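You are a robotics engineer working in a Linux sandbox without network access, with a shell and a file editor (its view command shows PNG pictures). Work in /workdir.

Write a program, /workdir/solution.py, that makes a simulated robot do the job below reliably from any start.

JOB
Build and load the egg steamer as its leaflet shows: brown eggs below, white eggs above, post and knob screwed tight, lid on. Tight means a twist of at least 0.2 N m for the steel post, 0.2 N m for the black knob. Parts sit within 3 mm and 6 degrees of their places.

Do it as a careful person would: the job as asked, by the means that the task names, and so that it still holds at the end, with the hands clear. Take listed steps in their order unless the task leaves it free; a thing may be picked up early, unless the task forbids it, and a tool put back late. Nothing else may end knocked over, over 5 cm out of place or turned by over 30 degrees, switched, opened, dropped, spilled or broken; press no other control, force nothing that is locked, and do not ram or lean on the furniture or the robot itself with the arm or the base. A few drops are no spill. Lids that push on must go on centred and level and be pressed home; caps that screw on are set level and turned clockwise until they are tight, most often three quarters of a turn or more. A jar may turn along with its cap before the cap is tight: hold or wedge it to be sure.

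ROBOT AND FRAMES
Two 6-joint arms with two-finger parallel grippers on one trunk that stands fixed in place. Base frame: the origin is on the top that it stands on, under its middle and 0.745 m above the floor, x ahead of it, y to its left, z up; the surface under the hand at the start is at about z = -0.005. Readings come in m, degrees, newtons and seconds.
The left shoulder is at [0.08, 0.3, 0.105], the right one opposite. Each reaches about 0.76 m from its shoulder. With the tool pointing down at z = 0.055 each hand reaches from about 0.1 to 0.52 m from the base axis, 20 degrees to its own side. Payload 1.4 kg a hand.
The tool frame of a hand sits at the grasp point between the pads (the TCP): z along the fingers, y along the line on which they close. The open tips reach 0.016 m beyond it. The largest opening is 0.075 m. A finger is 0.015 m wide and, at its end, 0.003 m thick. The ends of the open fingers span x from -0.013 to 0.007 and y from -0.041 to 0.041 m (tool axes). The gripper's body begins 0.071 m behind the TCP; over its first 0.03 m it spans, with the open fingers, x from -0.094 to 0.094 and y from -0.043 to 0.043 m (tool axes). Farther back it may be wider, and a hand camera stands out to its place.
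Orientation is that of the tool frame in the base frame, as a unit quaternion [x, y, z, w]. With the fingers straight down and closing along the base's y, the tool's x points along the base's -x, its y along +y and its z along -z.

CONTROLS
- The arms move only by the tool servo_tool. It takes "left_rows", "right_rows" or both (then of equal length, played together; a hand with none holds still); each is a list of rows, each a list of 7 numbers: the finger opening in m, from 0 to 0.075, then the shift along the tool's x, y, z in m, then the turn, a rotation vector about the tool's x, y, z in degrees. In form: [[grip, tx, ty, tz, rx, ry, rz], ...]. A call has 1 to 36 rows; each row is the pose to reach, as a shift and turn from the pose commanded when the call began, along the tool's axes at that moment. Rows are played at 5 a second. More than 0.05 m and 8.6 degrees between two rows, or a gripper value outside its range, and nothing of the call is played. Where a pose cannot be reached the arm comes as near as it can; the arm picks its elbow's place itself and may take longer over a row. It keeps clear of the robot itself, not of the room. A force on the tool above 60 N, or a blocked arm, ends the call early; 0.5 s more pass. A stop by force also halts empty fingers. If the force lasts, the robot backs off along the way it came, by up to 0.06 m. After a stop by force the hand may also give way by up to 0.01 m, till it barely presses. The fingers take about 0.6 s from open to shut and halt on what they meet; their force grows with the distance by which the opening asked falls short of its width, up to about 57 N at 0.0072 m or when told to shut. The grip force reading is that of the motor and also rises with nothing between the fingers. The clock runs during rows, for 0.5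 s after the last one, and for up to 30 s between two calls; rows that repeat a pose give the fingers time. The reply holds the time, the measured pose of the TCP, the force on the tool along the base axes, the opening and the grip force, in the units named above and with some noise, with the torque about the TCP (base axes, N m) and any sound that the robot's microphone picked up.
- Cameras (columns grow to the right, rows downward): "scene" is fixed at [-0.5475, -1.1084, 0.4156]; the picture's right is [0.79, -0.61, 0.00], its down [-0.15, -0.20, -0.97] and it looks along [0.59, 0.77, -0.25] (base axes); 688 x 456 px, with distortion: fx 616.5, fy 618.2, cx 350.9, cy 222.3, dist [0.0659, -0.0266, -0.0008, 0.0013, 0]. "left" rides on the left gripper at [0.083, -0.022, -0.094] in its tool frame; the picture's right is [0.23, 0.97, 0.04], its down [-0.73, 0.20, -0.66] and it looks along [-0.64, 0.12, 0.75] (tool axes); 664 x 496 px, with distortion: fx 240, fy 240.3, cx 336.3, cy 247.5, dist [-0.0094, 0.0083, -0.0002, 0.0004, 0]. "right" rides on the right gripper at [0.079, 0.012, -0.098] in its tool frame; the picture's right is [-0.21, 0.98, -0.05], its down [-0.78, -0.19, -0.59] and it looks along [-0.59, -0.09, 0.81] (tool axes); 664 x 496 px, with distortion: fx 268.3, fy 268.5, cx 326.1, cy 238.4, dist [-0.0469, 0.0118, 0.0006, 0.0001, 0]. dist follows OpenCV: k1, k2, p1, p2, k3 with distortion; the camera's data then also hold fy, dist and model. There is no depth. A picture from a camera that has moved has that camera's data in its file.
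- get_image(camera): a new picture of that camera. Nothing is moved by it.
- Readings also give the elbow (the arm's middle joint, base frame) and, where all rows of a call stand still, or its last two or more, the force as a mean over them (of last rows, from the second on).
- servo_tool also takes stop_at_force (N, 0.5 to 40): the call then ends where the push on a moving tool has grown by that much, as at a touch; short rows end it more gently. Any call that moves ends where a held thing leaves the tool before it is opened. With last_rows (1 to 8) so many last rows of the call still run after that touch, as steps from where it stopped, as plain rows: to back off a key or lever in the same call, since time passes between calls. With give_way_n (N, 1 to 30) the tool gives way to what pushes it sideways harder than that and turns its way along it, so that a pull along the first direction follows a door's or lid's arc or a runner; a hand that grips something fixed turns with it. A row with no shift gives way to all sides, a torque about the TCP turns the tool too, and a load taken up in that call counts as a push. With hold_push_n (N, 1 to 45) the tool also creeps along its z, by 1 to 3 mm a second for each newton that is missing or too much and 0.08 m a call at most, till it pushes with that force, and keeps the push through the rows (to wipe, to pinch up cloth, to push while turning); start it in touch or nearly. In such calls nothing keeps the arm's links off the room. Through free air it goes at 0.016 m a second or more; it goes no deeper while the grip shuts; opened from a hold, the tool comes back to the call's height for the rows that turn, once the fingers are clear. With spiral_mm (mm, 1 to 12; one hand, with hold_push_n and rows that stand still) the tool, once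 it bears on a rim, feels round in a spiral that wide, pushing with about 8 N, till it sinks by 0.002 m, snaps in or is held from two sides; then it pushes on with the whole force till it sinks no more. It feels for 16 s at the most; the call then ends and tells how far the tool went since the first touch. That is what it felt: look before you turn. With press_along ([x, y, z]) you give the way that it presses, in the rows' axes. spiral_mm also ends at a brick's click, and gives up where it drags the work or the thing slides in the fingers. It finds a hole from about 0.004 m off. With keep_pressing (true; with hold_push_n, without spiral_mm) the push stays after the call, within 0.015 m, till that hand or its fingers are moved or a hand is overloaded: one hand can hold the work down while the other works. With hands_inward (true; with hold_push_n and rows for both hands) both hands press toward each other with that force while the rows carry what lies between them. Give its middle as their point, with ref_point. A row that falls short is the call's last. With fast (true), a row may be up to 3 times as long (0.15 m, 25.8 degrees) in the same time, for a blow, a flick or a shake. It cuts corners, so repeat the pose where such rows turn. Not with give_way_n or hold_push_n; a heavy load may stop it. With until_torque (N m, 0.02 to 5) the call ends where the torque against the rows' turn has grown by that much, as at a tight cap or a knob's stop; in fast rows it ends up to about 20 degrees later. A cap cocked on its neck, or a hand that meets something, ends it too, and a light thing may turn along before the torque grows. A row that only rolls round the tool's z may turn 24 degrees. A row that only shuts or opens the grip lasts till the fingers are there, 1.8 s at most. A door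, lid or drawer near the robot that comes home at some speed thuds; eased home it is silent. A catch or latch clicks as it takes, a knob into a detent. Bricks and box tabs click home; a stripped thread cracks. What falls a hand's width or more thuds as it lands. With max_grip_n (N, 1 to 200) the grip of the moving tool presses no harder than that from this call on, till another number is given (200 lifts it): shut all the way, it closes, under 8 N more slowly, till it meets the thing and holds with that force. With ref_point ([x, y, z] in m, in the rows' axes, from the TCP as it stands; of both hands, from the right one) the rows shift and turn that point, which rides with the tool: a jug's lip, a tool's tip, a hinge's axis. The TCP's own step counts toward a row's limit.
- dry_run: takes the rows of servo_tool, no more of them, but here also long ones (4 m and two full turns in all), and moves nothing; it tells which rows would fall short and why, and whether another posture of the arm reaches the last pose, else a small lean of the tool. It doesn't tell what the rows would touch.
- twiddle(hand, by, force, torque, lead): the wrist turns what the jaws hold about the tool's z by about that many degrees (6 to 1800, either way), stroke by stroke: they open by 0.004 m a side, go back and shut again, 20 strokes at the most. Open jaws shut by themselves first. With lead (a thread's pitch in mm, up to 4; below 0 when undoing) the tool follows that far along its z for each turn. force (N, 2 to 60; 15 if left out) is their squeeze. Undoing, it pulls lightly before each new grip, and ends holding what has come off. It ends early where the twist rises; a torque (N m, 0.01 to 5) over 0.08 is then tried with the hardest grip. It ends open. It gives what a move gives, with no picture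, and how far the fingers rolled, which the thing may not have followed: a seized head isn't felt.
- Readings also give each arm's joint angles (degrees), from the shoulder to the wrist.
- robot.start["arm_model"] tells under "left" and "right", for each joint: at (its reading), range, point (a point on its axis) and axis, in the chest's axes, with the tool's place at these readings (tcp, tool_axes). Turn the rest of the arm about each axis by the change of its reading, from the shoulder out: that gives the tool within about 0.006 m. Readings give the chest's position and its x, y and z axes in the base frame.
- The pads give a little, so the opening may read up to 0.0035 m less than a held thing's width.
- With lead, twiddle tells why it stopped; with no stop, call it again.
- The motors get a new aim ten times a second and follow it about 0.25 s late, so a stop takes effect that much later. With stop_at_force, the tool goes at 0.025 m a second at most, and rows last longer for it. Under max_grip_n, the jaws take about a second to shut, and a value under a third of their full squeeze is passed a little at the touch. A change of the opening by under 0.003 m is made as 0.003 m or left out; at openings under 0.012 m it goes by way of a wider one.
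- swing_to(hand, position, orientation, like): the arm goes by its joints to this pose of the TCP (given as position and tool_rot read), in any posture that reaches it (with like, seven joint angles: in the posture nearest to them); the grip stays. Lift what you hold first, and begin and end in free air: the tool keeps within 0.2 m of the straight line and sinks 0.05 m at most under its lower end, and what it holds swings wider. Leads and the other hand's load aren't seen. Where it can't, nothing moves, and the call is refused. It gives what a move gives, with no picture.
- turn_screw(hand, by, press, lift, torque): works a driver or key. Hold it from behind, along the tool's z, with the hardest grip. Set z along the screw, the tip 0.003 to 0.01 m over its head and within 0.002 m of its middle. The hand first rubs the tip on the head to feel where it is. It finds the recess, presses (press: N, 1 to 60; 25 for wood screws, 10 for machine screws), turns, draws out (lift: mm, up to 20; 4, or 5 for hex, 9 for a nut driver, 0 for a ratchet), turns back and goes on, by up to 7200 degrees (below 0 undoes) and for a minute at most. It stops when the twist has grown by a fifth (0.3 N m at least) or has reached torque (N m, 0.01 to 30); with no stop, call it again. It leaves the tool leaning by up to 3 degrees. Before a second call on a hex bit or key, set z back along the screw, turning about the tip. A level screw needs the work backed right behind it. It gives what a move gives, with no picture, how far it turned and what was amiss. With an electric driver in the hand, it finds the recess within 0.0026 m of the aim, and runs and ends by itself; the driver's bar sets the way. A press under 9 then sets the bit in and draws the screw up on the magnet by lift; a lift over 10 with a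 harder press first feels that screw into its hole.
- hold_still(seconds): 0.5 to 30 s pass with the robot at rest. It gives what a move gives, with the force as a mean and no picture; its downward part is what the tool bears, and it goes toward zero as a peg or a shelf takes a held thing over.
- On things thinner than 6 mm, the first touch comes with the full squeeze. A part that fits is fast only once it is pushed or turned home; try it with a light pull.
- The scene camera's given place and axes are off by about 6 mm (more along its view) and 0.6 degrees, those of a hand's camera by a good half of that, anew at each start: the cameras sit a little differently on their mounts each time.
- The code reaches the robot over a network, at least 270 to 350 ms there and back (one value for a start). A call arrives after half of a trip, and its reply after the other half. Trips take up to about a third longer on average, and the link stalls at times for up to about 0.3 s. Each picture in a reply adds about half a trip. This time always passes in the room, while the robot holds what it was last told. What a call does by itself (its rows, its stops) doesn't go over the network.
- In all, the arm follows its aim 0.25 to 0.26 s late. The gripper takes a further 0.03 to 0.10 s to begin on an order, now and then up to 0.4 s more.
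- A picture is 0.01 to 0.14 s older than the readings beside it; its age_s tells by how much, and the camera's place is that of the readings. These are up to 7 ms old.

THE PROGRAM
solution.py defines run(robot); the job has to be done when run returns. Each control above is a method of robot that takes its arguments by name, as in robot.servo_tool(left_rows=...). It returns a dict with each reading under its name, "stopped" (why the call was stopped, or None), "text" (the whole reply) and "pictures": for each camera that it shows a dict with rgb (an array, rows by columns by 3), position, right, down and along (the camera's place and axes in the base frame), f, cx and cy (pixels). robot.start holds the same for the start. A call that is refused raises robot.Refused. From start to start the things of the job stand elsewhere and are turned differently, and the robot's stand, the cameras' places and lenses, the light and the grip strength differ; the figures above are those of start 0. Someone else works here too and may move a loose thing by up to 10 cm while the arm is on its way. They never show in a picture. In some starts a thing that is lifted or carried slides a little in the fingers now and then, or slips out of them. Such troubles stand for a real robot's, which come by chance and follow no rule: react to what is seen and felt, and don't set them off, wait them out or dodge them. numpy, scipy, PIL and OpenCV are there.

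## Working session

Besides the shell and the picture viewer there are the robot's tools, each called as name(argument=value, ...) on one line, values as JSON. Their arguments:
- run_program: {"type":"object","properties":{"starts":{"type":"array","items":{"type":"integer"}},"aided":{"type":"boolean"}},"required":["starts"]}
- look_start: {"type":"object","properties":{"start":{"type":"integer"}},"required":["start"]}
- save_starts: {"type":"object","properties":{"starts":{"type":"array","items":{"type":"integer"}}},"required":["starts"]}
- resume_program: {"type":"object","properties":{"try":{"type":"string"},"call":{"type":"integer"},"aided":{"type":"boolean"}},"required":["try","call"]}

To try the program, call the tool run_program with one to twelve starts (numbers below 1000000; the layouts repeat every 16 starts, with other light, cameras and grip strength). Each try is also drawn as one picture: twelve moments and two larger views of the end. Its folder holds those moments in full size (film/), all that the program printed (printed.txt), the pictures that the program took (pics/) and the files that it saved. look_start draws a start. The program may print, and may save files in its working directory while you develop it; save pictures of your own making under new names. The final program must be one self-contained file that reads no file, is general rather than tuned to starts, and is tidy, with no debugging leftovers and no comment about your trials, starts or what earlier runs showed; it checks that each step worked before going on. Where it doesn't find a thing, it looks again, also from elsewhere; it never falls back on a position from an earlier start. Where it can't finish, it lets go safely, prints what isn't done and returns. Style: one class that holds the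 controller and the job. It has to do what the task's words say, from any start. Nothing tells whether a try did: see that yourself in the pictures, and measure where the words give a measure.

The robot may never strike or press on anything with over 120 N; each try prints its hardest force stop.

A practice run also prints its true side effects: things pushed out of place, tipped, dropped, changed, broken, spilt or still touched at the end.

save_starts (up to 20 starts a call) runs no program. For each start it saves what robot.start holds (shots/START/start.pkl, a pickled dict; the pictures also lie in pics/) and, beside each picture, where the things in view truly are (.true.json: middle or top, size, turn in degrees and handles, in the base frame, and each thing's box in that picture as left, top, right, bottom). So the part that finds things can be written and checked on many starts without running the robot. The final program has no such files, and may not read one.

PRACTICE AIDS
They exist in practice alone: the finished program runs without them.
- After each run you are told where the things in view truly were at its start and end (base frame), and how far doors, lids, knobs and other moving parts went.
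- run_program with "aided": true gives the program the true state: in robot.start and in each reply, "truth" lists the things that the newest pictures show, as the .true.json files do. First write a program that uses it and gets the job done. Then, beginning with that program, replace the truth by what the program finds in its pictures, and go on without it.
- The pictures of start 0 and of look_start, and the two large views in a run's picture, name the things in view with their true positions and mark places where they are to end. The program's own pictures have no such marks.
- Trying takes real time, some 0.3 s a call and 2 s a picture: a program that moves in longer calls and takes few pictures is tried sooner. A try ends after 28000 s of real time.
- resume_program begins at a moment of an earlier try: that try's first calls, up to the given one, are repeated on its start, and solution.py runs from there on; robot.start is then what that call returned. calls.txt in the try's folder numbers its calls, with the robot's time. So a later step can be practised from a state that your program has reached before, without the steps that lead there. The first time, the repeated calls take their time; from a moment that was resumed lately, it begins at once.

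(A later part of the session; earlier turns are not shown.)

run_program(starts=[614,616,621,622,623,624])

```text
start 614: the program ran to its end; ended at 2367 s after 931 calls; force stops 0; side effects: none; picture: runs/066_start614/film.png
truly, at the start (base frame, m): steamer base middle [0.285, -0.093, 0.025], turned -85.0 degrees; egg rack middle [0.266, -0.394, 0.003], turned -91.0 degrees; glass collar middle [0.47, -0.22, 0.035], turned 105.0 degrees; egg rack middle [0.413, 0.141, 0.003], turned 176.0 degrees; glass lid middle [0.447, -0.053, 0.036], turned 99.0 degrees; brown egg middle [0.415, 0.249, 0.023], turned -81.0 degrees; brown egg middle [0.34, 0.329, 0.023], turned -17.0 degrees; brown egg middle [0.077, 0.09, 0.023], turned -95.0 degrees; white egg middle [0.165, 0.309, 0.023], turned -166.0 degrees; white egg middle [0.336, 0.23, 0.023], turned -68.0 degrees; white egg middle [0.102, -0.117, 0.023], turned -68.0 degrees; steel post middle [0.624, -0.291, 0.005], turned 143.0 degrees; black knob middle [0.408, -0.375, 0.008], turned 44.0 degrees; egg holder middle [0.233, 0.159, 0.004], turned -79.0 degrees; purple topping pot middle [0.396, -0.56, 0.02], turned 79.0 degrees; yellow topping pot middle [0.297, -0.561, 0.02], turned 147.0 degrees
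truly, at the end (base frame, m): steamer base middle [0.282, -0.095, 0.025], turned -91.0 degrees; egg rack middle [0.283, -0.095, 0.037], turned -32.0 degrees; glass collar middle [0.281, -0.094, 0.068], turned 165.0 degrees; egg rack middle [0.282, -0.095, 0.107], turned 77.0 degrees; glass lid middle [0.281, -0.094, 0.141], turned 87.0 degrees; brown egg middle [0.263, -0.127, 0.05], turned 51.0 degrees; white egg middle [0.256, -0.123, 0.12], turned -36.0 degrees; white egg middle [0.271, -0.059, 0.12], turned -114.0 degrees; white egg middle [0.319, -0.104, 0.12], turned 172.0 degrees; black knob middle [0.282, -0.095, 0.128], turned 30.0 degrees; yellow topping pot middle [0.297, -0.561, 0.02], turned 147.0 degrees; purple topping pot middle [0.396, -0.56, 0.02], turned 79.0 degrees; egg holder middle [0.233, 0.159, 0.004], turned -79.0 degrees; red topping pot middle [0.348, -0.656, 0.02], turned 93.0 degrees; green topping pot middle [0.326, -0.731, 0.02], turned 127.0 degrees
Trouble: the steel post has slipped
The steamer is built and loaded.

start 616: the program ran to its end; ended at 3028 s after 1186 calls; force stops 0; side effects: none; picture: runs/066_start616/film.png
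truly, at the start (base frame, m): steamer base middle [0.234, -0.109, 0.028], turned -11.0 degrees; egg rack middle [0.211, -0.343, 0.007], turned -93.0 degrees; glass collar middle [0.413, -0.12, 0.037], turned 97.0 degrees; egg rack middle [0.505, 0.151, 0.007], turned -86.0 degrees; glass lid middle [0.37, -0.345, 0.038], turned -122.0 degrees; brown egg middle [0.343, 0.374, 0.02], turned -13.0 degrees; brown egg middle [0.082, 0.076, 0.026], turned 3.0 degrees; brown egg middle [0.234, 0.415, 0.02], turned 57.0 degrees; white egg middle [0.462, 0.028, 0.026], turned -114.0 degrees; white egg middle [0.353, -0.044, 0.02], turned 174.0 degrees; white egg middle [0.13, 0.187, 0.026], turned 11.0 degrees; steel post middle [0.265, -0.486, 0.008], turned -37.0 degrees; black knob middle [0.091, -0.485, 0.011], turned -176.0 degrees; egg holder middle [0.309, 0.136, 0.007], turned -108.0 degrees; egg steamer leaflet middle [0.638, -0.183, 0.142], turned -101.0 degrees; purple topping pot middle [0.21, -0.587, 0.024], turned 103.0 degrees
truly, at the end (base frame, m): steamer base middle [0.214, -0.113, 0.028], turned -70.0 degrees; egg rack middle [0.214, -0.113, 0.039], turned -69.0 degrees; glass collar middle [0.215, -0.114, 0.069], turned 106.0 degrees; egg rack middle [0.215, -0.113, 0.106], turned 149.0 degrees; glass lid middle [0.216, -0.113, 0.139], turned -60.0 degrees; brown egg middle [0.18, -0.126, 0.052], turned -160.0 degrees; brown egg middle [0.242, -0.136, 0.051], turned -119.0 degrees; brown egg middle [0.22, -0.077, 0.052], turned 142.0 degrees; white egg middle [0.233, -0.145, 0.119], turned -173.0 degrees; white egg middle [0.178, -0.113, 0.119], turned 3.0 degrees; white egg middle [0.233, -0.082, 0.119], turned -66.0 degrees; steel post middle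 [0.214, -0.113, 0.085], turned 59.0 degrees; black knob middle [0.214, -0.113, 0.126], turned 179.0 degrees; yellow topping pot middle [0.096, -0.549, 0.024], turned 46.0 degrees; purple topping pot middle [0.21, -0.587, 0.024], turned 103.0 degrees; red topping pot middle [0.071, -0.623, 0.024], turned 61.0 degrees
The steamer is built and loaded.

start 621: the program ran to its end; ended at 1757 s after 739 calls; force stops 0; side effects: none; picture: runs/066_start621/film.png
truly, at the start (base frame, m): steamer base middle [0.256, -0.231, 0.021], turned -103.0 degrees; egg rack middle [0.173, -0.417, 0.0], turned 74.0 degrees; glass collar middle [0.416, -0.274, 0.03], turned 91.0 degrees; egg rack middle [0.449, 0.054, 0.0], turned 130.0 degrees; glass lid middle [0.392, -0.461, 0.031], turned 128.0 degrees; brown egg middle [0.069, -0.122, 0.019], turned 179.0 degrees; brown egg middle [0.098, 0.159, 0.019], turned 131.0 degrees; brown egg middle [0.134, -0.156, 0.019], turned -70.0 degrees; white egg middle [0.223, 0.164, 0.019], turned -157.0 degrees; white egg middle [0.087, 0.043, 0.019], turned -33.0 degrees; white egg middle [0.436, -0.129, 0.019], turned -86.0 degrees; steel post middle [0.399, -0.574, 0.001], turned 22.0 degrees; black knob middle [0.13, -0.588, 0.004], turned -60.0 degrees; egg steamer leaflet middle [0.62, -0.294, 0.13], turned -96.0 degrees; egg holder middle [0.263, 0.014, 0.0], turned -88.0 degrees
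truly, at the end (base frame, m): steamer base middle [0.27, -0.229, 0.021], turned -146.0 degrees; egg rack middle [0.27, -0.23, 0.032], turned 34.0 degrees; glass collar middle [0.27, -0.228, 0.061], turned 109.0 degrees; egg rack middle [0.269, -0.23, 0.098], turned 150.0 degrees; glass lid middle [0.271, -0.228, 0.131], turned -157.0 degrees; brown egg middle [0.286, -0.198, 0.044], turned 145.0 degrees; brown egg middle [0.234, -0.233, 0.044], turned 14.0 degrees; brown egg middle [0.291, -0.26, 0.044], turned -144.0 degrees; white egg middle [0.233, -0.23, 0.11], turned 149.0 degrees; white egg middle [0.287, -0.198, 0.11], turned 5.0 degrees; white egg middle [0.287, -0.261, 0.11], turned -137.0 degrees; steel post middle [0.27, -0.229, 0.077], turned -47.0 degrees; black knob middle [0.27, -0.229, 0.118], turned -169.0 degrees; yellow topping pot middle [0.106, -0.674, 0.017], turned 38.0 degrees; purple topping pot middle [0.223, -0.737, 0.017], turned 103.0 degrees; red topping pot middle [0.181, -0.799, 0.017], turned 48.0 degrees
The steamer is built and loaded.

start 622: the program ran to its end; ended at 1714 s after 696 calls; force stops 0; side effects: none; picture: runs/066_start622/film.png
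truly, at the start (base frame, m): steamer base middle [0.259, 0.195, 0.031], turned 175.0 degrees; egg rack middle [0.299, -0.008, 0.008], turned 2.0 degrees; glass collar middle [0.494, 0.124, 0.041], turned -22.0 degrees; egg rack middle [0.659, 0.42, 0.008], turned -38.0 degrees; glass lid middle [0.457, -0.11, 0.042], turned 63.0 degrees; brown egg middle [0.505, 0.562, 0.029], turned 174.0 degrees; brown egg middle [0.239, 0.493, 0.029], turned 178.0 degrees; brown egg middle [0.342, 0.364, 0.036], turned -104.0 degrees; white egg middle [0.558, 0.284, 0.029], turned 9.0 degrees; white egg middle [0.239, 0.41, 0.029], turned -6.0 degrees; white egg middle [0.49, 0.339, 0.029], turned 15.0 degrees; steel post middle [0.167, -0.01, 0.01], turned 170.0 degrees; black knob middle [0.132, -0.186, 0.013], turned -38.0 degrees; purple topping pot middle [0.298, -0.303, 0.024], turned 26.0 degrees; bamboo turntable middle [0.411, -0.457, 0.016], turned -117.0 degrees; yellow topping pot middle [0.195, -0.217, 0.024], turned 47.0 degrees
truly, at the end (base frame, m): steamer base middle [0.259, 0.196, 0.031], turned 174.0 degrees; egg rack middle [0.259, 0.196, 0.043], turned -6.0 degrees; glass collar middle [0.26, 0.196, 0.075], turned -21.0 degrees; egg rack middle [0.259, 0.195, 0.117], turned -15.0 degrees; glass lid middle [0.26, 0.197, 0.153], turned 81.0 degrees; brown egg middle [0.254, 0.156, 0.057], turned -158.0 degrees; white egg middle [0.298, 0.206, 0.13], turned 11.0 degrees; white egg middle [0.231, 0.223, 0.13], turned -85.0 degrees; white egg middle [0.249, 0.156, 0.13], turned -62.0 degrees; black knob middle [0.259, 0.196, 0.139], turned -147.0 degrees; green topping pot middle [0.138, -0.493, 0.024], turned 111.0 degrees; red topping pot middle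 [0.17, -0.342, 0.024], turned 68.0 degrees; blue topping pot middle [0.23, -0.462, 0.024], turned 80.0 degrees; carousel base middle [0.197, -0.576, 0.035], turned -102.0 degrees; purple topping pot middle [0.298, -0.303, 0.024], turned 26.0 degrees; yellow topping pot middle [0.195, -0.217, 0.024], turned 47.0 degrees
The steamer is built and loaded.

start 623: the program ran to its end; ended at 2198 s after 921 calls; force stops 0; side effects: none; picture: runs/066_start623/film.png
truly, at the start (base frame, m): steamer base middle [0.302, 0.018, 0.022], turned -100.0 degrees; egg rack middle [0.21, -0.15, 0.0], turned -5.0 degrees; glass collar middle [0.434, -0.16, 0.032], turned -174.0 degrees; egg rack middle [0.517, 0.375, 0.0], turned 160.0 degrees; glass lid middle [0.464, 0.033, 0.033], turned 87.0 degrees; brown egg middle [0.145, 0.119, 0.02], turned -137.0 degrees; brown egg middle [0.121, 0.221, 0.02], turned 169.0 degrees; brown egg middle [0.026, 0.174, 0.02], turned 146.0 degrees; white egg middle [0.431, 0.191, 0.02], turned 167.0 degrees; white egg middle [0.166, 0.025, 0.02], turned 148.0 degrees; white egg middle [0.151, 0.343, 0.02], turned 96.0 degrees; steel post middle [0.31, -0.323, 0.002], turned 135.0 degrees; black knob middle [0.191, -0.244, 0.005], turned 131.0 degrees; egg holder middle [0.289, 0.293, 0.0], turned -96.0 degrees; purple topping pot middle [0.324, -0.494, 0.017], turned 75.0 degrees; yellow topping pot middle [0.192, -0.396, 0.017], turned 124.0 degrees
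truly, at the end (base frame, m): steamer base middle [0.303, 0.017, 0.022], turned -100.0 degrees; egg rack middle [0.304, 0.017, 0.104], turned 68.0 degrees; glass collar middle [0.304, 0.017, 0.065], turned -165.0 degrees; egg rack middle [0.303, 0.017, 0.034], turned 82.0 degrees; glass lid middle [0.305, 0.017, 0.139], turned 95.0 degrees; white egg middle [0.34, 0.003, 0.117], turned 150.0 degrees; white egg middle [0.274, -0.006, 0.117], turned -152.0 degrees; white egg middle [0.299, 0.055, 0.117], turned 106.0 degrees; steel post middle [0.303, 0.017, 0.082], turned -32.0 degrees; black knob middle [0.303, 0.017, 0.125], turned 10.0 degrees; yellow topping pot middle [0.192, -0.396, 0.017], turned 124.0 degrees; red topping pot middle [0.216, -0.517, 0.017], turned 86.0 degrees; green topping pot middle [0.214, -0.619, 0.017], turned 59.0 degrees; blue topping pot middle [0.281, -0.573, 0.017], turned 64.0 degrees; purple topping pot middle [0.324, -0.494, 0.017], turned 75.0 degrees; egg holder middle [0.289, 0.293, 0.0], turned -96.0 degrees
Trouble: the right hand was stopped: stopped in row 5 (right hand): the held thing left the tool; the commanded pose is now the measured one
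The steamer is built and loaded.

start 624: the program ran to its end; ended at 1742 s after 717 calls; force stops 0; side effects: none; picture: runs/066_start624/film.png
truly, at the start (base frame, m): steamer base middle [0.257, -0.12, 0.024], turned -97.0 degrees; egg rack middle [-0.031, -0.42, 0.003], turned 178.0 degrees; glass collar middle [0.385, -0.366, 0.033], turned 71.0 degrees; egg rack middle [0.489, 0.176, 0.003], turned 0.0 degrees; glass lid middle [0.412, -0.139, 0.034], turned -102.0 degrees; brown egg middle [0.132, -0.06, 0.022], turned -162.0 degrees; brown egg middle [0.354, 0.253, 0.022], turned 16.0 degrees; white egg middle [0.43, 0.058, 0.022], turned -68.0 degrees; white egg middle [0.135, 0.083, 0.022], turned 117.0 degrees; white egg middle [0.476, -0.052, 0.022], turned 20.0 degrees; steel post middle [0.335, -0.493, 0.005], turned 71.0 degrees; black knob middle [0.251, -0.423, 0.008], turned -108.0 degrees; egg holder middle [0.309, 0.12, 0.004], turned -102.0 degrees; egg steamer leaflet middle [0.637, -0.219, 0.126], turned -102.0 degrees; bamboo turntable middle [0.316, -0.667, 0.012], turned -140.0 degrees; purple topping pot middle [0.15, -0.635, 0.02], turned 113.0 degrees
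truly, at the end (base frame, m): steamer base middle [0.257, -0.12, 0.024], turned -98.0 degrees; egg rack middle [0.257, -0.121, 0.035], turned -98.0 degrees; glass collar middle [0.257, -0.119, 0.064], turned 126.0 degrees; egg rack middle [0.257, -0.12, 0.102], turned -112.0 degrees; glass lid middle [0.256, -0.119, 0.134], turned -102.0 degrees; brown egg middle [0.279, -0.092, 0.048], turned -180.0 degrees; brown egg middle [0.27, -0.154, 0.047], turned 92.0 degrees; brown egg middle [0.221, -0.116, 0.048], turned 92.0 degrees; white egg middle [0.262, -0.156, 0.114], turned -84.0 degrees; white egg middle [0.223, -0.107, 0.114], turned -167.0 degrees; white egg middle [0.286, -0.098, 0.114], turned 35.0 degrees; steel post middle [0.257, -0.12, 0.081], turned 62.0 degrees; black knob middle [0.257, -0.12, 0.122], turned -85.0 degrees; yellow topping pot middle [0.16, -0.565, 0.02], turned 71.0 degrees; red topping pot middle [0.076, -0.626, 0.02], turned 129.0 degrees; purple topping pot middle [0.15, -0.635, 0.02], turned 113.0 degrees
The steamer is built and loaded.
```

```bash
cd /workdir; cmp solution.py dev/final_v4.py && echo same; df -h . | tail -1; for s in 614 616 621 622 623 624; do tail -1 runs/066_start$s/calls.txt | cut -c1-80; done
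```

```text
same
/dev/vda        252G  8.9G   73G  11% /
931 2366.5 s servo_tool
1186 3027.4 s servo_tool
739 1757.0 s servo_tool
696 1713.6 s servo_tool
921 2198.3 s servo_tool
717 1741.9 s servo_tool
```

run_program(starts=[625,626,627,628,629,630])

```text
start 625: the program ran to its end; ended at 5353 s after 1654 calls; force stops 0; side effects: none; picture: runs/067_start625/film.png
truly, at the start (base frame, m): steamer base middle [0.244, -0.176, 0.028], turned 5.0 degrees; egg rack middle [0.298, -0.374, 0.004], turned -89.0 degrees; glass collar middle [0.492, -0.154, 0.038], turned 82.0 degrees; egg rack middle [0.454, 0.02, 0.004], turned -90.0 degrees; glass lid middle [0.473, -0.389, 0.039], turned 89.0 degrees; brown egg middle [0.104, 0.091, 0.026], turned -149.0 degrees; brown egg middle [0.131, -0.06, 0.026], turned 70.0 degrees; brown egg middle [0.158, 0.013, 0.026], turned 176.0 degrees; white egg middle [0.488, 0.156, 0.026], turned 115.0 degrees; white egg middle [0.373, 0.252, 0.026], turned 48.0 degrees; white egg middle [0.181, 0.118, 0.026], turned -113.0 degrees; steel post middle [0.243, -0.529, 0.006], turned 135.0 degrees; black knob middle [0.39, -0.527, 0.01], turned 54.0 degrees; egg holder middle [0.292, 0.077, 0.005], turned -88.0 degrees; egg steamer leaflet middle [0.685, -0.158, 0.126], turned -88.0 degrees; purple topping pot middle [0.341, -0.643, 0.021], turned 118.0 degrees
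truly, at the end (base frame, m): steamer base middle [0.251, -0.179, 0.028], turned -13.0 degrees; egg rack middle [0.251, -0.179, 0.04], turned -73.0 degrees; glass collar middle [0.252, -0.18, 0.073], turned 94.0 degrees; egg rack middle [0.252, -0.178, 0.114], turned -80.0 degrees; glass lid middle [0.473, -0.389, 0.039], turned 89.0 degrees; brown egg middle [0.281, -0.206, 0.054], turned 97.0 degrees; brown egg middle [0.26, -0.14, 0.054], turned 74.0 degrees; brown egg middle [0.213, -0.191, 0.054], turned 159.0 degrees; white egg middle [0.266, -0.14, 0.128], turned 47.0 degrees; white egg middle [0.278, -0.209, 0.128], turned -54.0 degrees; white egg middle [0.229, -0.013, 0.043], turned -117.0 degrees; steel post middle [0.251, -0.179, 0.091], turned -162.0 degrees; black knob middle [0.251, -0.179, 0.136], turned 141.0 degrees; yellow topping pot middle [0.231, -0.613, 0.021], turned 81.0 degrees; purple topping pot middle [0.341, -0.643, 0.021], turned 118.0 degrees; red topping pot middle [0.261, -0.753, 0.021], turned 121.0 degrees
Trouble: the right hand was stopped: stopped in row 13 (right hand): the held thing left the tool; the commanded pose is now the measured one
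Trouble: no white egg is to be seen
Trouble: no white egg is to be seen
Trouble: no white egg is to be seen
Trouble: no white egg is to be seen
Trouble: no white egg is to be seen
Trouble: no white egg is to be seen
Trouble: no white egg is to be seen
Trouble: no white egg is to be seen
Trouble: no white egg is to be seen
Not done: a white egg, standing the white eggs upright, the lid

start 626: the program ran to its end; ended at 3534 s after 989 calls; force stops 0; side effects: none; picture: runs/067_start626/film.png
truly, at the start (base frame, m): steamer base middle [0.278, 0.126, 0.028], turned -117.0 degrees; egg rack middle [0.158, -0.081, 0.007], turned 179.0 degrees; glass collar middle [0.483, -0.19, 0.038], turned 110.0 degrees; egg rack middle [0.448, 0.32, 0.007], turned 169.0 degrees; glass lid middle [0.469, 0.134, 0.039], turned -175.0 degrees; brown egg middle [0.197, 0.308, 0.027], turned 178.0 degrees; brown egg middle [0.426, 0.469, 0.027], turned 158.0 degrees; brown egg middle [0.138, 0.193, 0.027], turned 17.0 degrees; white egg middle [0.318, 0.382, 0.033], turned -96.0 degrees; white egg middle [0.109, 0.432, 0.027], turned 13.0 degrees; steel post middle [0.246, -0.234, 0.009], turned 99.0 degrees; black knob middle [0.097, 0.001, 0.012], turned -34.0 degrees; purple topping pot middle [0.345, -0.342, 0.025], turned 107.0 degrees; egg holder middle [0.285, 0.38, 0.008], turned -86.0 degrees; red topping pot middle [0.308, -0.434, 0.025], turned 81.0 degrees; bamboo turntable middle [0.466, -0.477, 0.017], turned -96.0 degrees
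truly, at the end (base frame, m): steamer base middle [0.278, 0.126, 0.028], turned -117.0 degrees; egg rack middle [0.158, -0.081, 0.007], turned 179.0 degrees; glass collar middle [0.463, -0.139, 0.038], turned 110.0 degrees; egg rack middle [0.278, 0.126, 0.041], turned 117.0 degrees; glass lid middle [0.469, 0.134, 0.039], turned -175.0 degrees; brown egg middle [0.197, 0.308, 0.027], turned 178.0 degrees; brown egg middle [0.426, 0.469, 0.027], turned 158.0 degrees; brown egg middle [0.138, 0.193, 0.027], turned 17.0 degrees; white egg middle [0.248, 0.533, 0.027], turned -159.0 degrees; white egg middle [0.318, 0.382, 0.033], turned -96.0 degrees; white egg middle [0.109, 0.432, 0.027], turned 13.0 degrees; steel post middle [0.226, 0.093, 0.047], turned -64.0 degrees; black knob middle [0.097, 0.001, 0.012], turned -34.0 degrees; yellow topping pot middle [0.198, -0.343, 0.025], turned 67.0 degrees; green topping pot middle [0.213, -0.539, 0.025], turned 53.0 degrees; red topping pot middle [0.308, -0.434, 0.025], turned 81.0 degrees
Trouble: the steel post does not go on
Trouble: the steel post does not sit in its place
Trouble: no steel post is to be seen
Trouble: no steel post is to be seen
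Trouble: no steel post is to be seen
Trouble: no steel post is to be seen
Trouble: no steel post is to be seen
Trouble: no steel post is to be seen
Trouble: no steel post is to be seen
Not done: setting the post on its stud, tightening the post, finding the lower rack's holes, a brown egg, a brown egg, a brown egg, standing the brown eggs upright, the collar, the upper rack, setting the knob on the post, tightening the knob, finding the upper rack's holes, a white egg, a white egg, a white egg, standing the white eggs upright, the lid

start 627: the program ran to its end; ended at 2017 s after 783 calls; force stops 0; side effects: none; picture: runs/067_start627/film.png
truly, at the start (base frame, m): steamer base middle [0.212, -0.042, 0.022], turned -42.0 degrees; egg rack middle [0.25, -0.307, 0.001], turned -88.0 degrees; glass collar middle [0.459, -0.336, 0.032], turned 69.0 degrees; egg rack middle [0.484, 0.066, 0.001], turned 16.0 degrees; glass lid middle [0.45, -0.113, 0.033], turned -178.0 degrees; brown egg middle [0.325, 0.311, 0.021], turned 76.0 degrees; brown egg middle [0.485, 0.223, 0.021], turned -109.0 degrees; brown egg middle [0.345, 0.081, 0.027], turned 18.0 degrees; white egg middle [0.181, -0.224, 0.014], turned 71.0 degrees; white egg middle [0.196, 0.147, 0.021], turned 179.0 degrees; white egg middle [0.278, 0.086, 0.027], turned 158.0 degrees; steel post middle [0.263, -0.467, 0.003], turned -53.0 degrees; black knob middle [0.203, -0.163, 0.006], turned 110.0 degrees; egg holder middle [0.316, 0.151, 0.002], turned -94.0 degrees; purple topping pot middle [0.294, -0.563, 0.019], turned 125.0 degrees; yellow topping pot middle [0.208, -0.511, 0.019], turned 35.0 degrees
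truly, at the end (base frame, m): steamer base middle [0.212, -0.042, 0.022], turned -43.0 degrees; egg rack middle [0.212, -0.042, 0.034], turned 16.0 degrees; glass collar middle [0.213, -0.041, 0.063], turned 134.0 degrees; egg rack middle [0.213, -0.041, 0.101], turned 5.0 degrees; glass lid middle [0.211, -0.042, 0.134], turned -138.0 degrees; brown egg middle [0.238, -0.015, 0.047], turned -146.0 degrees; brown egg middle [0.176, -0.033, 0.047], turned -23.0 degrees; brown egg middle [0.223, -0.077, 0.047], turned 39.0 degrees; white egg middle [0.216, -0.078, 0.114], turned -97.0 degrees; white egg middle [0.243, -0.02, 0.114], turned 163.0 degrees; white egg middle [0.179, -0.025, 0.114], turned -155.0 degrees; steel post middle [0.212, -0.042, 0.08], turned 53.0 degrees; black knob middle [0.212, -0.042, 0.121], turned -47.0 degrees; yellow topping pot middle [0.208, -0.511, 0.019], turned 35.0 degrees; purple topping pot middle [0.294, -0.563, 0.019], turned 125.0 degrees; red topping pot middle [0.212, -0.674, 0.019], turned 58.0 degrees
The steamer is built and loaded.

start 628: the program ran to its end; ended at 2175 s after 882 calls; force stops 0; side effects: none; picture: runs/067_start628/film.png
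truly, at the start (base frame, m): steamer base middle [0.318, -0.086, 0.031], turned -75.0 degrees; egg rack middle [0.348, -0.307, 0.008], turned -171.0 degrees; glass collar middle [0.49, -0.08, 0.041], turned 115.0 degrees; egg rack middle [0.439, 0.177, 0.008], turned -157.0 degrees; glass lid middle [0.536, -0.315, 0.042], turned -167.0 degrees; brown egg middle [0.083, 0.114, 0.029], turned -104.0 degrees; brown egg middle [0.124, -0.034, 0.029], turned 128.0 degrees; brown egg middle [0.182, 0.347, 0.029], turned 149.0 degrees; white egg middle [0.283, 0.241, 0.036], turned 123.0 degrees; white egg middle [0.438, 0.324, 0.029], turned -154.0 degrees; white egg middle [0.172, 0.05, 0.029], turned 179.0 degrees; steel post middle [0.173, -0.205, 0.01], turned -69.0 degrees; black knob middle [0.197, -0.376, 0.013], turned 35.0 degrees; egg holder middle [0.259, 0.164, 0.009], turned -81.0 degrees; yellow topping pot middle [0.385, -0.518, 0.025], turned 102.0 degrees; purple topping pot middle [0.443, -0.601, 0.025], turned 67.0 degrees
truly, at the end (base frame, m): steamer base middle [0.319, -0.086, 0.031], turned -76.0 degrees; egg rack middle [0.32, -0.086, 0.043], turned -135.0 degrees; glass collar middle [0.32, -0.085, 0.075], turned 132.0 degrees; egg rack middle [0.32, -0.085, 0.115], turned -146.0 degrees; glass lid middle [0.32, -0.085, 0.15], turned -116.0 degrees; brown egg middle [0.358, -0.076, 0.057], turned 83.0 degrees; white egg middle [0.359, -0.082, 0.129], turned 177.0 degrees; white egg middle [0.298, -0.053, 0.128], turned 163.0 degrees; white egg middle [0.303, -0.121, 0.128], turned -179.0 degrees; black knob middle [0.319, -0.086, 0.137], turned 21.0 degrees; yellow topping pot middle [0.385, -0.518, 0.025], turned 102.0 degrees; red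 topping pot middle [0.331, -0.647, 0.025], turned 78.0 degrees; egg holder middle [0.259, 0.164, 0.009], turned -81.0 degrees; purple topping pot middle [0.443, -0.601, 0.025], turned 67.0 degrees; green topping pot middle [0.351, -0.751, 0.025], turned 72.0 degrees
Trouble: the right hand was stopped: stopped in row 9 (right hand): the held thing left the tool; the commanded pose is now the measured one
The steamer is built and loaded.

start 629: the program ran to its end; ended at 1762 s after 730 calls; force stops 0; side effects: none; picture: runs/067_start629/film.png
truly, at the start (base frame, m): steamer base middle [0.279, -0.112, 0.027], turned -88.0 degrees; egg rack middle [0.231, -0.353, 0.005], turned 8.0 degrees; glass collar middle [0.506, -0.292, 0.036], turned 70.0 degrees; egg rack middle [0.458, 0.06, 0.005], turned 49.0 degrees; glass lid middle [0.481, -0.131, 0.038], turned 84.0 degrees; brown egg middle [0.427, 0.206, 0.025], turned -101.0 degrees; brown egg middle [0.024, 0.139, 0.025], turned 172.0 degrees; brown egg middle [0.186, -0.166, 0.025], turned 67.0 degrees; white egg middle [0.32, 0.289, 0.025], turned 139.0 degrees; white egg middle [0.139, 0.021, 0.025], turned -168.0 degrees; white egg middle [0.109, -0.065, 0.025], turned 100.0 degrees; steel post middle [0.377, -0.297, 0.007], turned -27.0 degrees; black knob middle [0.546, -0.438, 0.01], turned 3.0 degrees; egg holder middle [0.271, 0.122, 0.006], turned -88.0 degrees; yellow topping pot middle [0.294, -0.557, 0.022], turned 103.0 degrees; purple topping pot middle [0.42, -0.595, 0.022], turned 101.0 degrees
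truly, at the end (base frame, m): steamer base middle [0.279, -0.111, 0.027], turned -88.0 degrees; egg rack middle [0.279, -0.112, 0.039], turned 92.0 degrees; glass collar middle [0.28, -0.111, 0.069], turned 107.0 degrees; egg rack middle [0.28, -0.112, 0.107], turned 80.0 degrees; glass lid middle [0.28, -0.11, 0.141], turned 96.0 degrees; brown egg middle [0.259, -0.08, 0.051], turned -130.0 degrees; brown egg middle [0.261, -0.145, 0.051], turned 122.0 degrees; brown egg middle [0.317, -0.111, 0.051], turned 41.0 degrees; white egg middle [0.267, -0.077, 0.12], turned 128.0 degrees; white egg middle [0.256, -0.14, 0.12], turned 149.0 degrees; white egg middle [0.317, -0.119, 0.12], turned -18.0 degrees; steel post middle [0.279, -0.111, 0.086], turned 139.0 degrees; black knob middle [0.279, -0.111, 0.128], turned -72.0 degrees; yellow topping pot middle [0.294, -0.557, 0.022], turned 103.0 degrees; red topping pot middle [0.266, -0.672, 0.022], turned 72.0 degrees; purple topping pot middle [0.42, -0.595, 0.022], turned 101.0 degrees
The steamer is built and loaded.

start 630: the program ran to its end; ended at 1742 s after 739 calls; force stops 0; side effects: none; picture: runs/067_start630/film.png
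truly, at the start (base frame, m): steamer base middle [0.285, -0.093, 0.025], turned -85.0 degrees; egg rack middle [0.266, -0.394, 0.003], turned -91.0 degrees; glass collar middle [0.47, -0.22, 0.035], turned 105.0 degrees; egg rack middle [0.413, 0.141, 0.003], turned 176.0 degrees; glass lid middle [0.447, -0.053, 0.036], turned 99.0 degrees; brown egg middle [0.415, 0.249, 0.023], turned -81.0 degrees; brown egg middle [0.34, 0.329, 0.023], turned -17.0 degrees; brown egg middle [0.077, 0.09, 0.023], turned -95.0 degrees; white egg middle [0.165, 0.309, 0.023], turned -166.0 degrees; white egg middle [0.336, 0.23, 0.023], turned -68.0 degrees; white egg middle [0.102, -0.117, 0.023], turned -68.0 degrees; steel post middle [0.626, -0.293, 0.005], turned 143.0 degrees; black knob middle [0.408, -0.375, 0.008], turned 44.0 degrees; egg holder middle [0.233, 0.159, 0.004], turned -79.0 degrees; purple topping pot middle [0.396, -0.56, 0.02], turned 79.0 degrees; yellow topping pot middle [0.297, -0.561, 0.02], turned 147.0 degrees
truly, at the end (base frame, m): steamer base middle [0.281, -0.101, 0.025], turned -126.0 degrees; egg rack middle [0.281, -0.101, 0.037], turned -66.0 degrees; glass collar middle [0.281, -0.102, 0.068], turned 94.0 degrees; egg rack middle [0.282, -0.102, 0.107], turned 168.0 degrees; glass lid middle [0.281, -0.102, 0.141], turned 58.0 degrees; brown egg middle [0.246, -0.117, 0.05], turned -9.0 degrees; brown egg middle [0.285, -0.063, 0.05], turned -64.0 degrees; white egg middle [0.29, -0.064, 0.12], turned -149.0 degrees; white egg middle [0.31, -0.127, 0.12], turned -154.0 degrees; white egg middle [0.245, -0.114, 0.12], turned -72.0 degrees; black knob middle [0.281, -0.101, 0.128], turned 13.0 degrees; yellow topping pot middle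 [0.297, -0.561, 0.02], turned 147.0 degrees; purple topping pot middle [0.396, -0.56, 0.02], turned 79.0 degrees; egg holder middle [0.233, 0.159, 0.004], turned -79.0 degrees; red topping pot middle [0.348, -0.656, 0.02], turned 93.0 degrees; green topping pot middle [0.326, -0.731, 0.02], turned 127.0 degrees
The steamer is built and loaded.
```

```bash
cd /workdir; ls runs/067_start625/film runs/067_start626/film; ls runs/067_start626/pics | grep png | head -90 | tr '\n' ' '; cat dev/off.py; cat dev/mont.py
```

```text
runs/067_start625/film:
00_0s.png
01_83s.png
02_218s.png
03_536s.png
04_941s.png
05_1300s.png
06_1788s.png
07_2448s.png
08_3182s.png
09_3927s.png
10_4592s.png
11_5353s.png

runs/067_start626/film:
00_0s.png
01_62s.png
02_187s.png
03_288s.png
04_565s.png
05_879s.png
06_1215s.png
07_1504s.png
08_2056s.png
09_2541s.png
10_3299s.png
11_3534s.png
000_left.png 000_right.png 000_scene.png 006_left.png 009_left.png 011_left.png 014_left.png 017_left.png 019_left.png 022_left.png 024_left.png 027_left.png 031_right.png 033_right.png 036_right.png 038_right.png 041_right.png 044_right.png 047_right.png 049_right.png 052_right.png 059_left.png 062_left.png 067_left.png 073_left.png 075_left.png 079_left.png 093_left.png 098_right.png 1000_right.png 1005_left.png 1009_right.png 100_right.png 1011_right.png 1015_left.png 1017_left.png 1019_left.png 1022_right.png 1024_right.png 1026_right.png 1030_left.png 1035_right.png 1039_left.png 1041_left.png 1043_left.png 1049_left.png 1054_left.png 1057_left.png 1059_left.png 105_right.png 111_right.png 113_right.png 118_right.png 170_left.png 173_left.png 175_left.png 184_right.png 189_right.png 236_right.png 239_right.png 244_left.png 250_right.png 255_left.png 257_left.png 262_left.png 267_right.png 271_left.png 276_right.png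 281_left.png 284_left.png 288_right.png 293_left.png 295_left.png 297_left.png 299_left.png 301_left.png 305_right.png 307_right.png 309_right.png 311_right.png 317_left.png 319_left.png 321_left.png 323_left.png 327_right.png 329_right.png 333_left.png 339_right.png 343_left.png 348_right.png "offline harness"
import pickle,glob,sys,time,os
for f in sorted(glob.glob('/workdir/src/[a-c]_*.py')): exec(open(f).read())
exec(''.join(open(f).read() for f in sorted(glob.glob('/workdir/src/[d-x]_*.py'))))
if not hasattr(EggSteamerJob,'start_motion'): EggSteamerJob.start_motion=lambda s:None
np.set_printoptions(precision=2,suppress=True,linewidth=200)
def show(ims,cols=2,fn='/workdir/dev/m.png',sc=1):
    h=max(i.shape[0] for i in ims);w=max(i.shape[1] for i in ims);W=np.zeros((h*((len(ims)+cols-1)//cols),w*cols,3),np.uint8)
    for i,im in enumerate(ims): W[i//cols*h:i//cols*h+im.shape[0],i%cols*w:i%cols*w+im.shape[1]]=im
    cv2.imwrite(fn,cv2.resize(W[...,::-1],None,fx=sc,fy=sc,interpolation=cv2.INTER_AREA))
KIND={'steamer base':'base','egg rack':'rack','glass collar':'collar','glass lid':'lid','brown egg':'egg','white egg':'egg','black knob':'knob','steel post':'post'}
RUNS=sorted([f.split('/')[-2] for f in glob.glob('/workdir/runs/00[789]_*/log.pkl')],key=lambda r:int(r.split('start')[1]))
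def replay(run):
    st,log=pickle.load(open(f'/workdir/runs/{run}/log.pkl','rb'))
    rb=SimpleNamespace(start=st);job=EggSteamerJob(rb);V=[];truth={}
    def gen():
        for n,k,r,cmd in log:
            if 'left_position' in r: job.take_reading(r)
            for c in r['pictures']:
                rb.get_image=lambda camera:r
                v=job.view(c);v.truth=r.get('truth') or [];yield v
    return job,gen()
def alltruth(V):
    T=[]
    for v in V[::-1]:
        for o in v.truth:
            if o['name'] in KIND and not any(p['name']==o['name'] and np.hypot(*np.subtract(p['centre'],o['centre'])[:2])<.02 for p in T): T.append(o)
    return T
def overlay(job,v,k=1,things=None,gamma=.8):
    im=cv2.resize((255*(np.asarray(v.picture['rgb'])/255)**gamma).astype(np.uint8),None,fx=k,fy=k,interpolation=cv2.INTER_CUBIC)
    cs=cv2.findContours(cv2.resize(v.free.astype(np.uint8),None,fx=k,fy=k),cv2.RETR_LIST,cv2.CHAIN_APPROX_NONE)[0];cv2.drawContours(im,cs,-1,(0,90,255),1)
    for t in job.things if things is None else things:
        M=inverse(job.camera(v))@job.where(t);L=job.visible_lines(v,t)(M,job.scale)
        for p in project(v,carry(M,L[:,:3]*job.scale)): cv2.circle(im,tuple((((p+.5)*k-.5)*16).astype(int)),14,(0,255,0),-1,cv2.LINE_AA,4)
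    return im if v.camera=='scene' else np.ascontiguousarray(im[::-1,::-1])
VERB=[1]
def note(*a):
    if VERB[0]: print(*['%.2f'%x if isinstance(x,(float,np.floating)) else x for x in a])
def prep(run):
    job,V=replay(run);V=list(V);T=alltruth(V);job.S=[v for v in V if v.camera=='scene'];V=[v for v in V if v.camera!='scene']
    for h in SIDE:
        for w in(75,0): job.sight_fingers([v for v in V if v.camera==h and abs(v.opening-w)<1])
    for v in V: v.free=gripper_mask(v,job.lens_mount(v.camera),v.opening)
    return job,V,T
def cached(s):
    job=EggSteamerJob.__new__(EggSteamerJob);job.__dict__=pickle.load(open(f'/workdir/dev/cache/{s}.pkl','rb'));job.set_clutter(job.clutter)
    for h in SIDE: job.q[h]=parking(h);job.aim[h]=job.q[h]
    return job
import json
from PIL import Image
def at(run,call):
    "job state just before the picture of this call is used, and the view"
    d,c,sway,truth=pickle.load(open(f'/workdir/runs/{run}/st/%03d.pkl'%call,'rb'))
    j=EggSteamerJob.__new__(EggSteamerJob);j.__dict__=d
    F=sorted(glob.glob(f'/workdir/runs/{run}/pics/*.png'),key=lambda f:int(f.split('/')[-1].split('_')[0]));C=calls(run)
    f=F[C.index(call)-len(C)];assert c in f
    P=json.load(open(f[:-3]+'json'));P['rgb']=np.array(Image.open(f).convert('RGB'));v=make_view(c,P)
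    v.q,v.sway,v.opening=j.q[c],sway,j.opening[c];v.free=gripper_mask(v,j.lens_mount(c),v.opening);v.truth=truth;v.call=call
    return j,v
def calls(run): return sorted(int(f.split('/')[-1][:-4]) for f in glob.glob(f'/workdir/runs/{run}/st/*.pkl'))
def why(job,hand,tool,thing,opening=40,lift=22):
    q=job.joints(hand,raised(tool,np.array([0,1.])*lift));p,r=job.body(hand,q,opening);o=[t for t in job.things if t is not thing]
    j=np.minimum(q-JOINT_LOW,JOINT_HIGH-q).min(0).argmin();g=job.robot_gap(hand,q,p,True)-r
    return 'lee %.0f(j%d) things %.0f robot %.0f(b%d) clut %.0f table %.0f'%(leeway(q).min(),j+1,(job.gap_to(o,p)-r).min(),g.min(),g.min(0).argmin()-len(r),(job.clutter_gap(p)-r).min(),(p[...,2]-job.table-r).min()),leeway(q).min()
def tour_views(run,j):
    n=lambda f:int(f.split('/')[-1].split('_')[0]);V=[]
    for f in [f for f in sorted(glob.glob(f'/workdir/runs/{run}/pics/*.png'),key=n) if n(f)>0 and 'scene' not in f][:18]:
        c='left' if 'left' in f else 'right';P=json.load(open(f[:-3]+'json'));P['rgb']=np.array(Image.open(f).convert('RGB'));v=make_view(c,P)
        v.q=joints_for(c,v.given@inverse(j.mount[c]));v.opening=SURVEY[len(V)%9][-1];v.free=gripper_mask(v,j.lens_mount(c),v.opening);V.append(v)
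    return V
def jobfile(f):
    j=EggSteamerJob.__new__(EggSteamerJob);j.__dict__=pickle.load(open(f,'rb'));return j
import sys
from PIL import Image, ImageDraw
# mont.py out cols scale rot files...
out,cols,sc,rot=sys.argv[1],int(sys.argv[2]),float(sys.argv[3]),int(sys.argv[4]); fs=sys.argv[5:]
ims=[]
for f in fs:
    crop=None
    if ':' in f: f,c=f.split(':'); crop=tuple(map(int,c.split(',')))
    im=Image.open(f).convert('RGB')
    if crop: im=im.crop(crop)
    im=im.rotate(rot); im=im.resize((int(im.width*sc),int(im.height*sc)),Image.LANCZOS)
    ImageDraw.Draw(im).text((3,3),'/'.join(f.split('/')[-3::2]),fill=(255,255,0)); ims.append(im)
w=max(i.width for i in ims);h=max(i.height for i in ims)
W=Image.new('RGB',(w*cols,h*((len(ims)+cols-1)//cols)))
for i,im in enumerate(ims): W.paste(im,((i%cols)*w,(i//cols)*h))
W.save(out)
```

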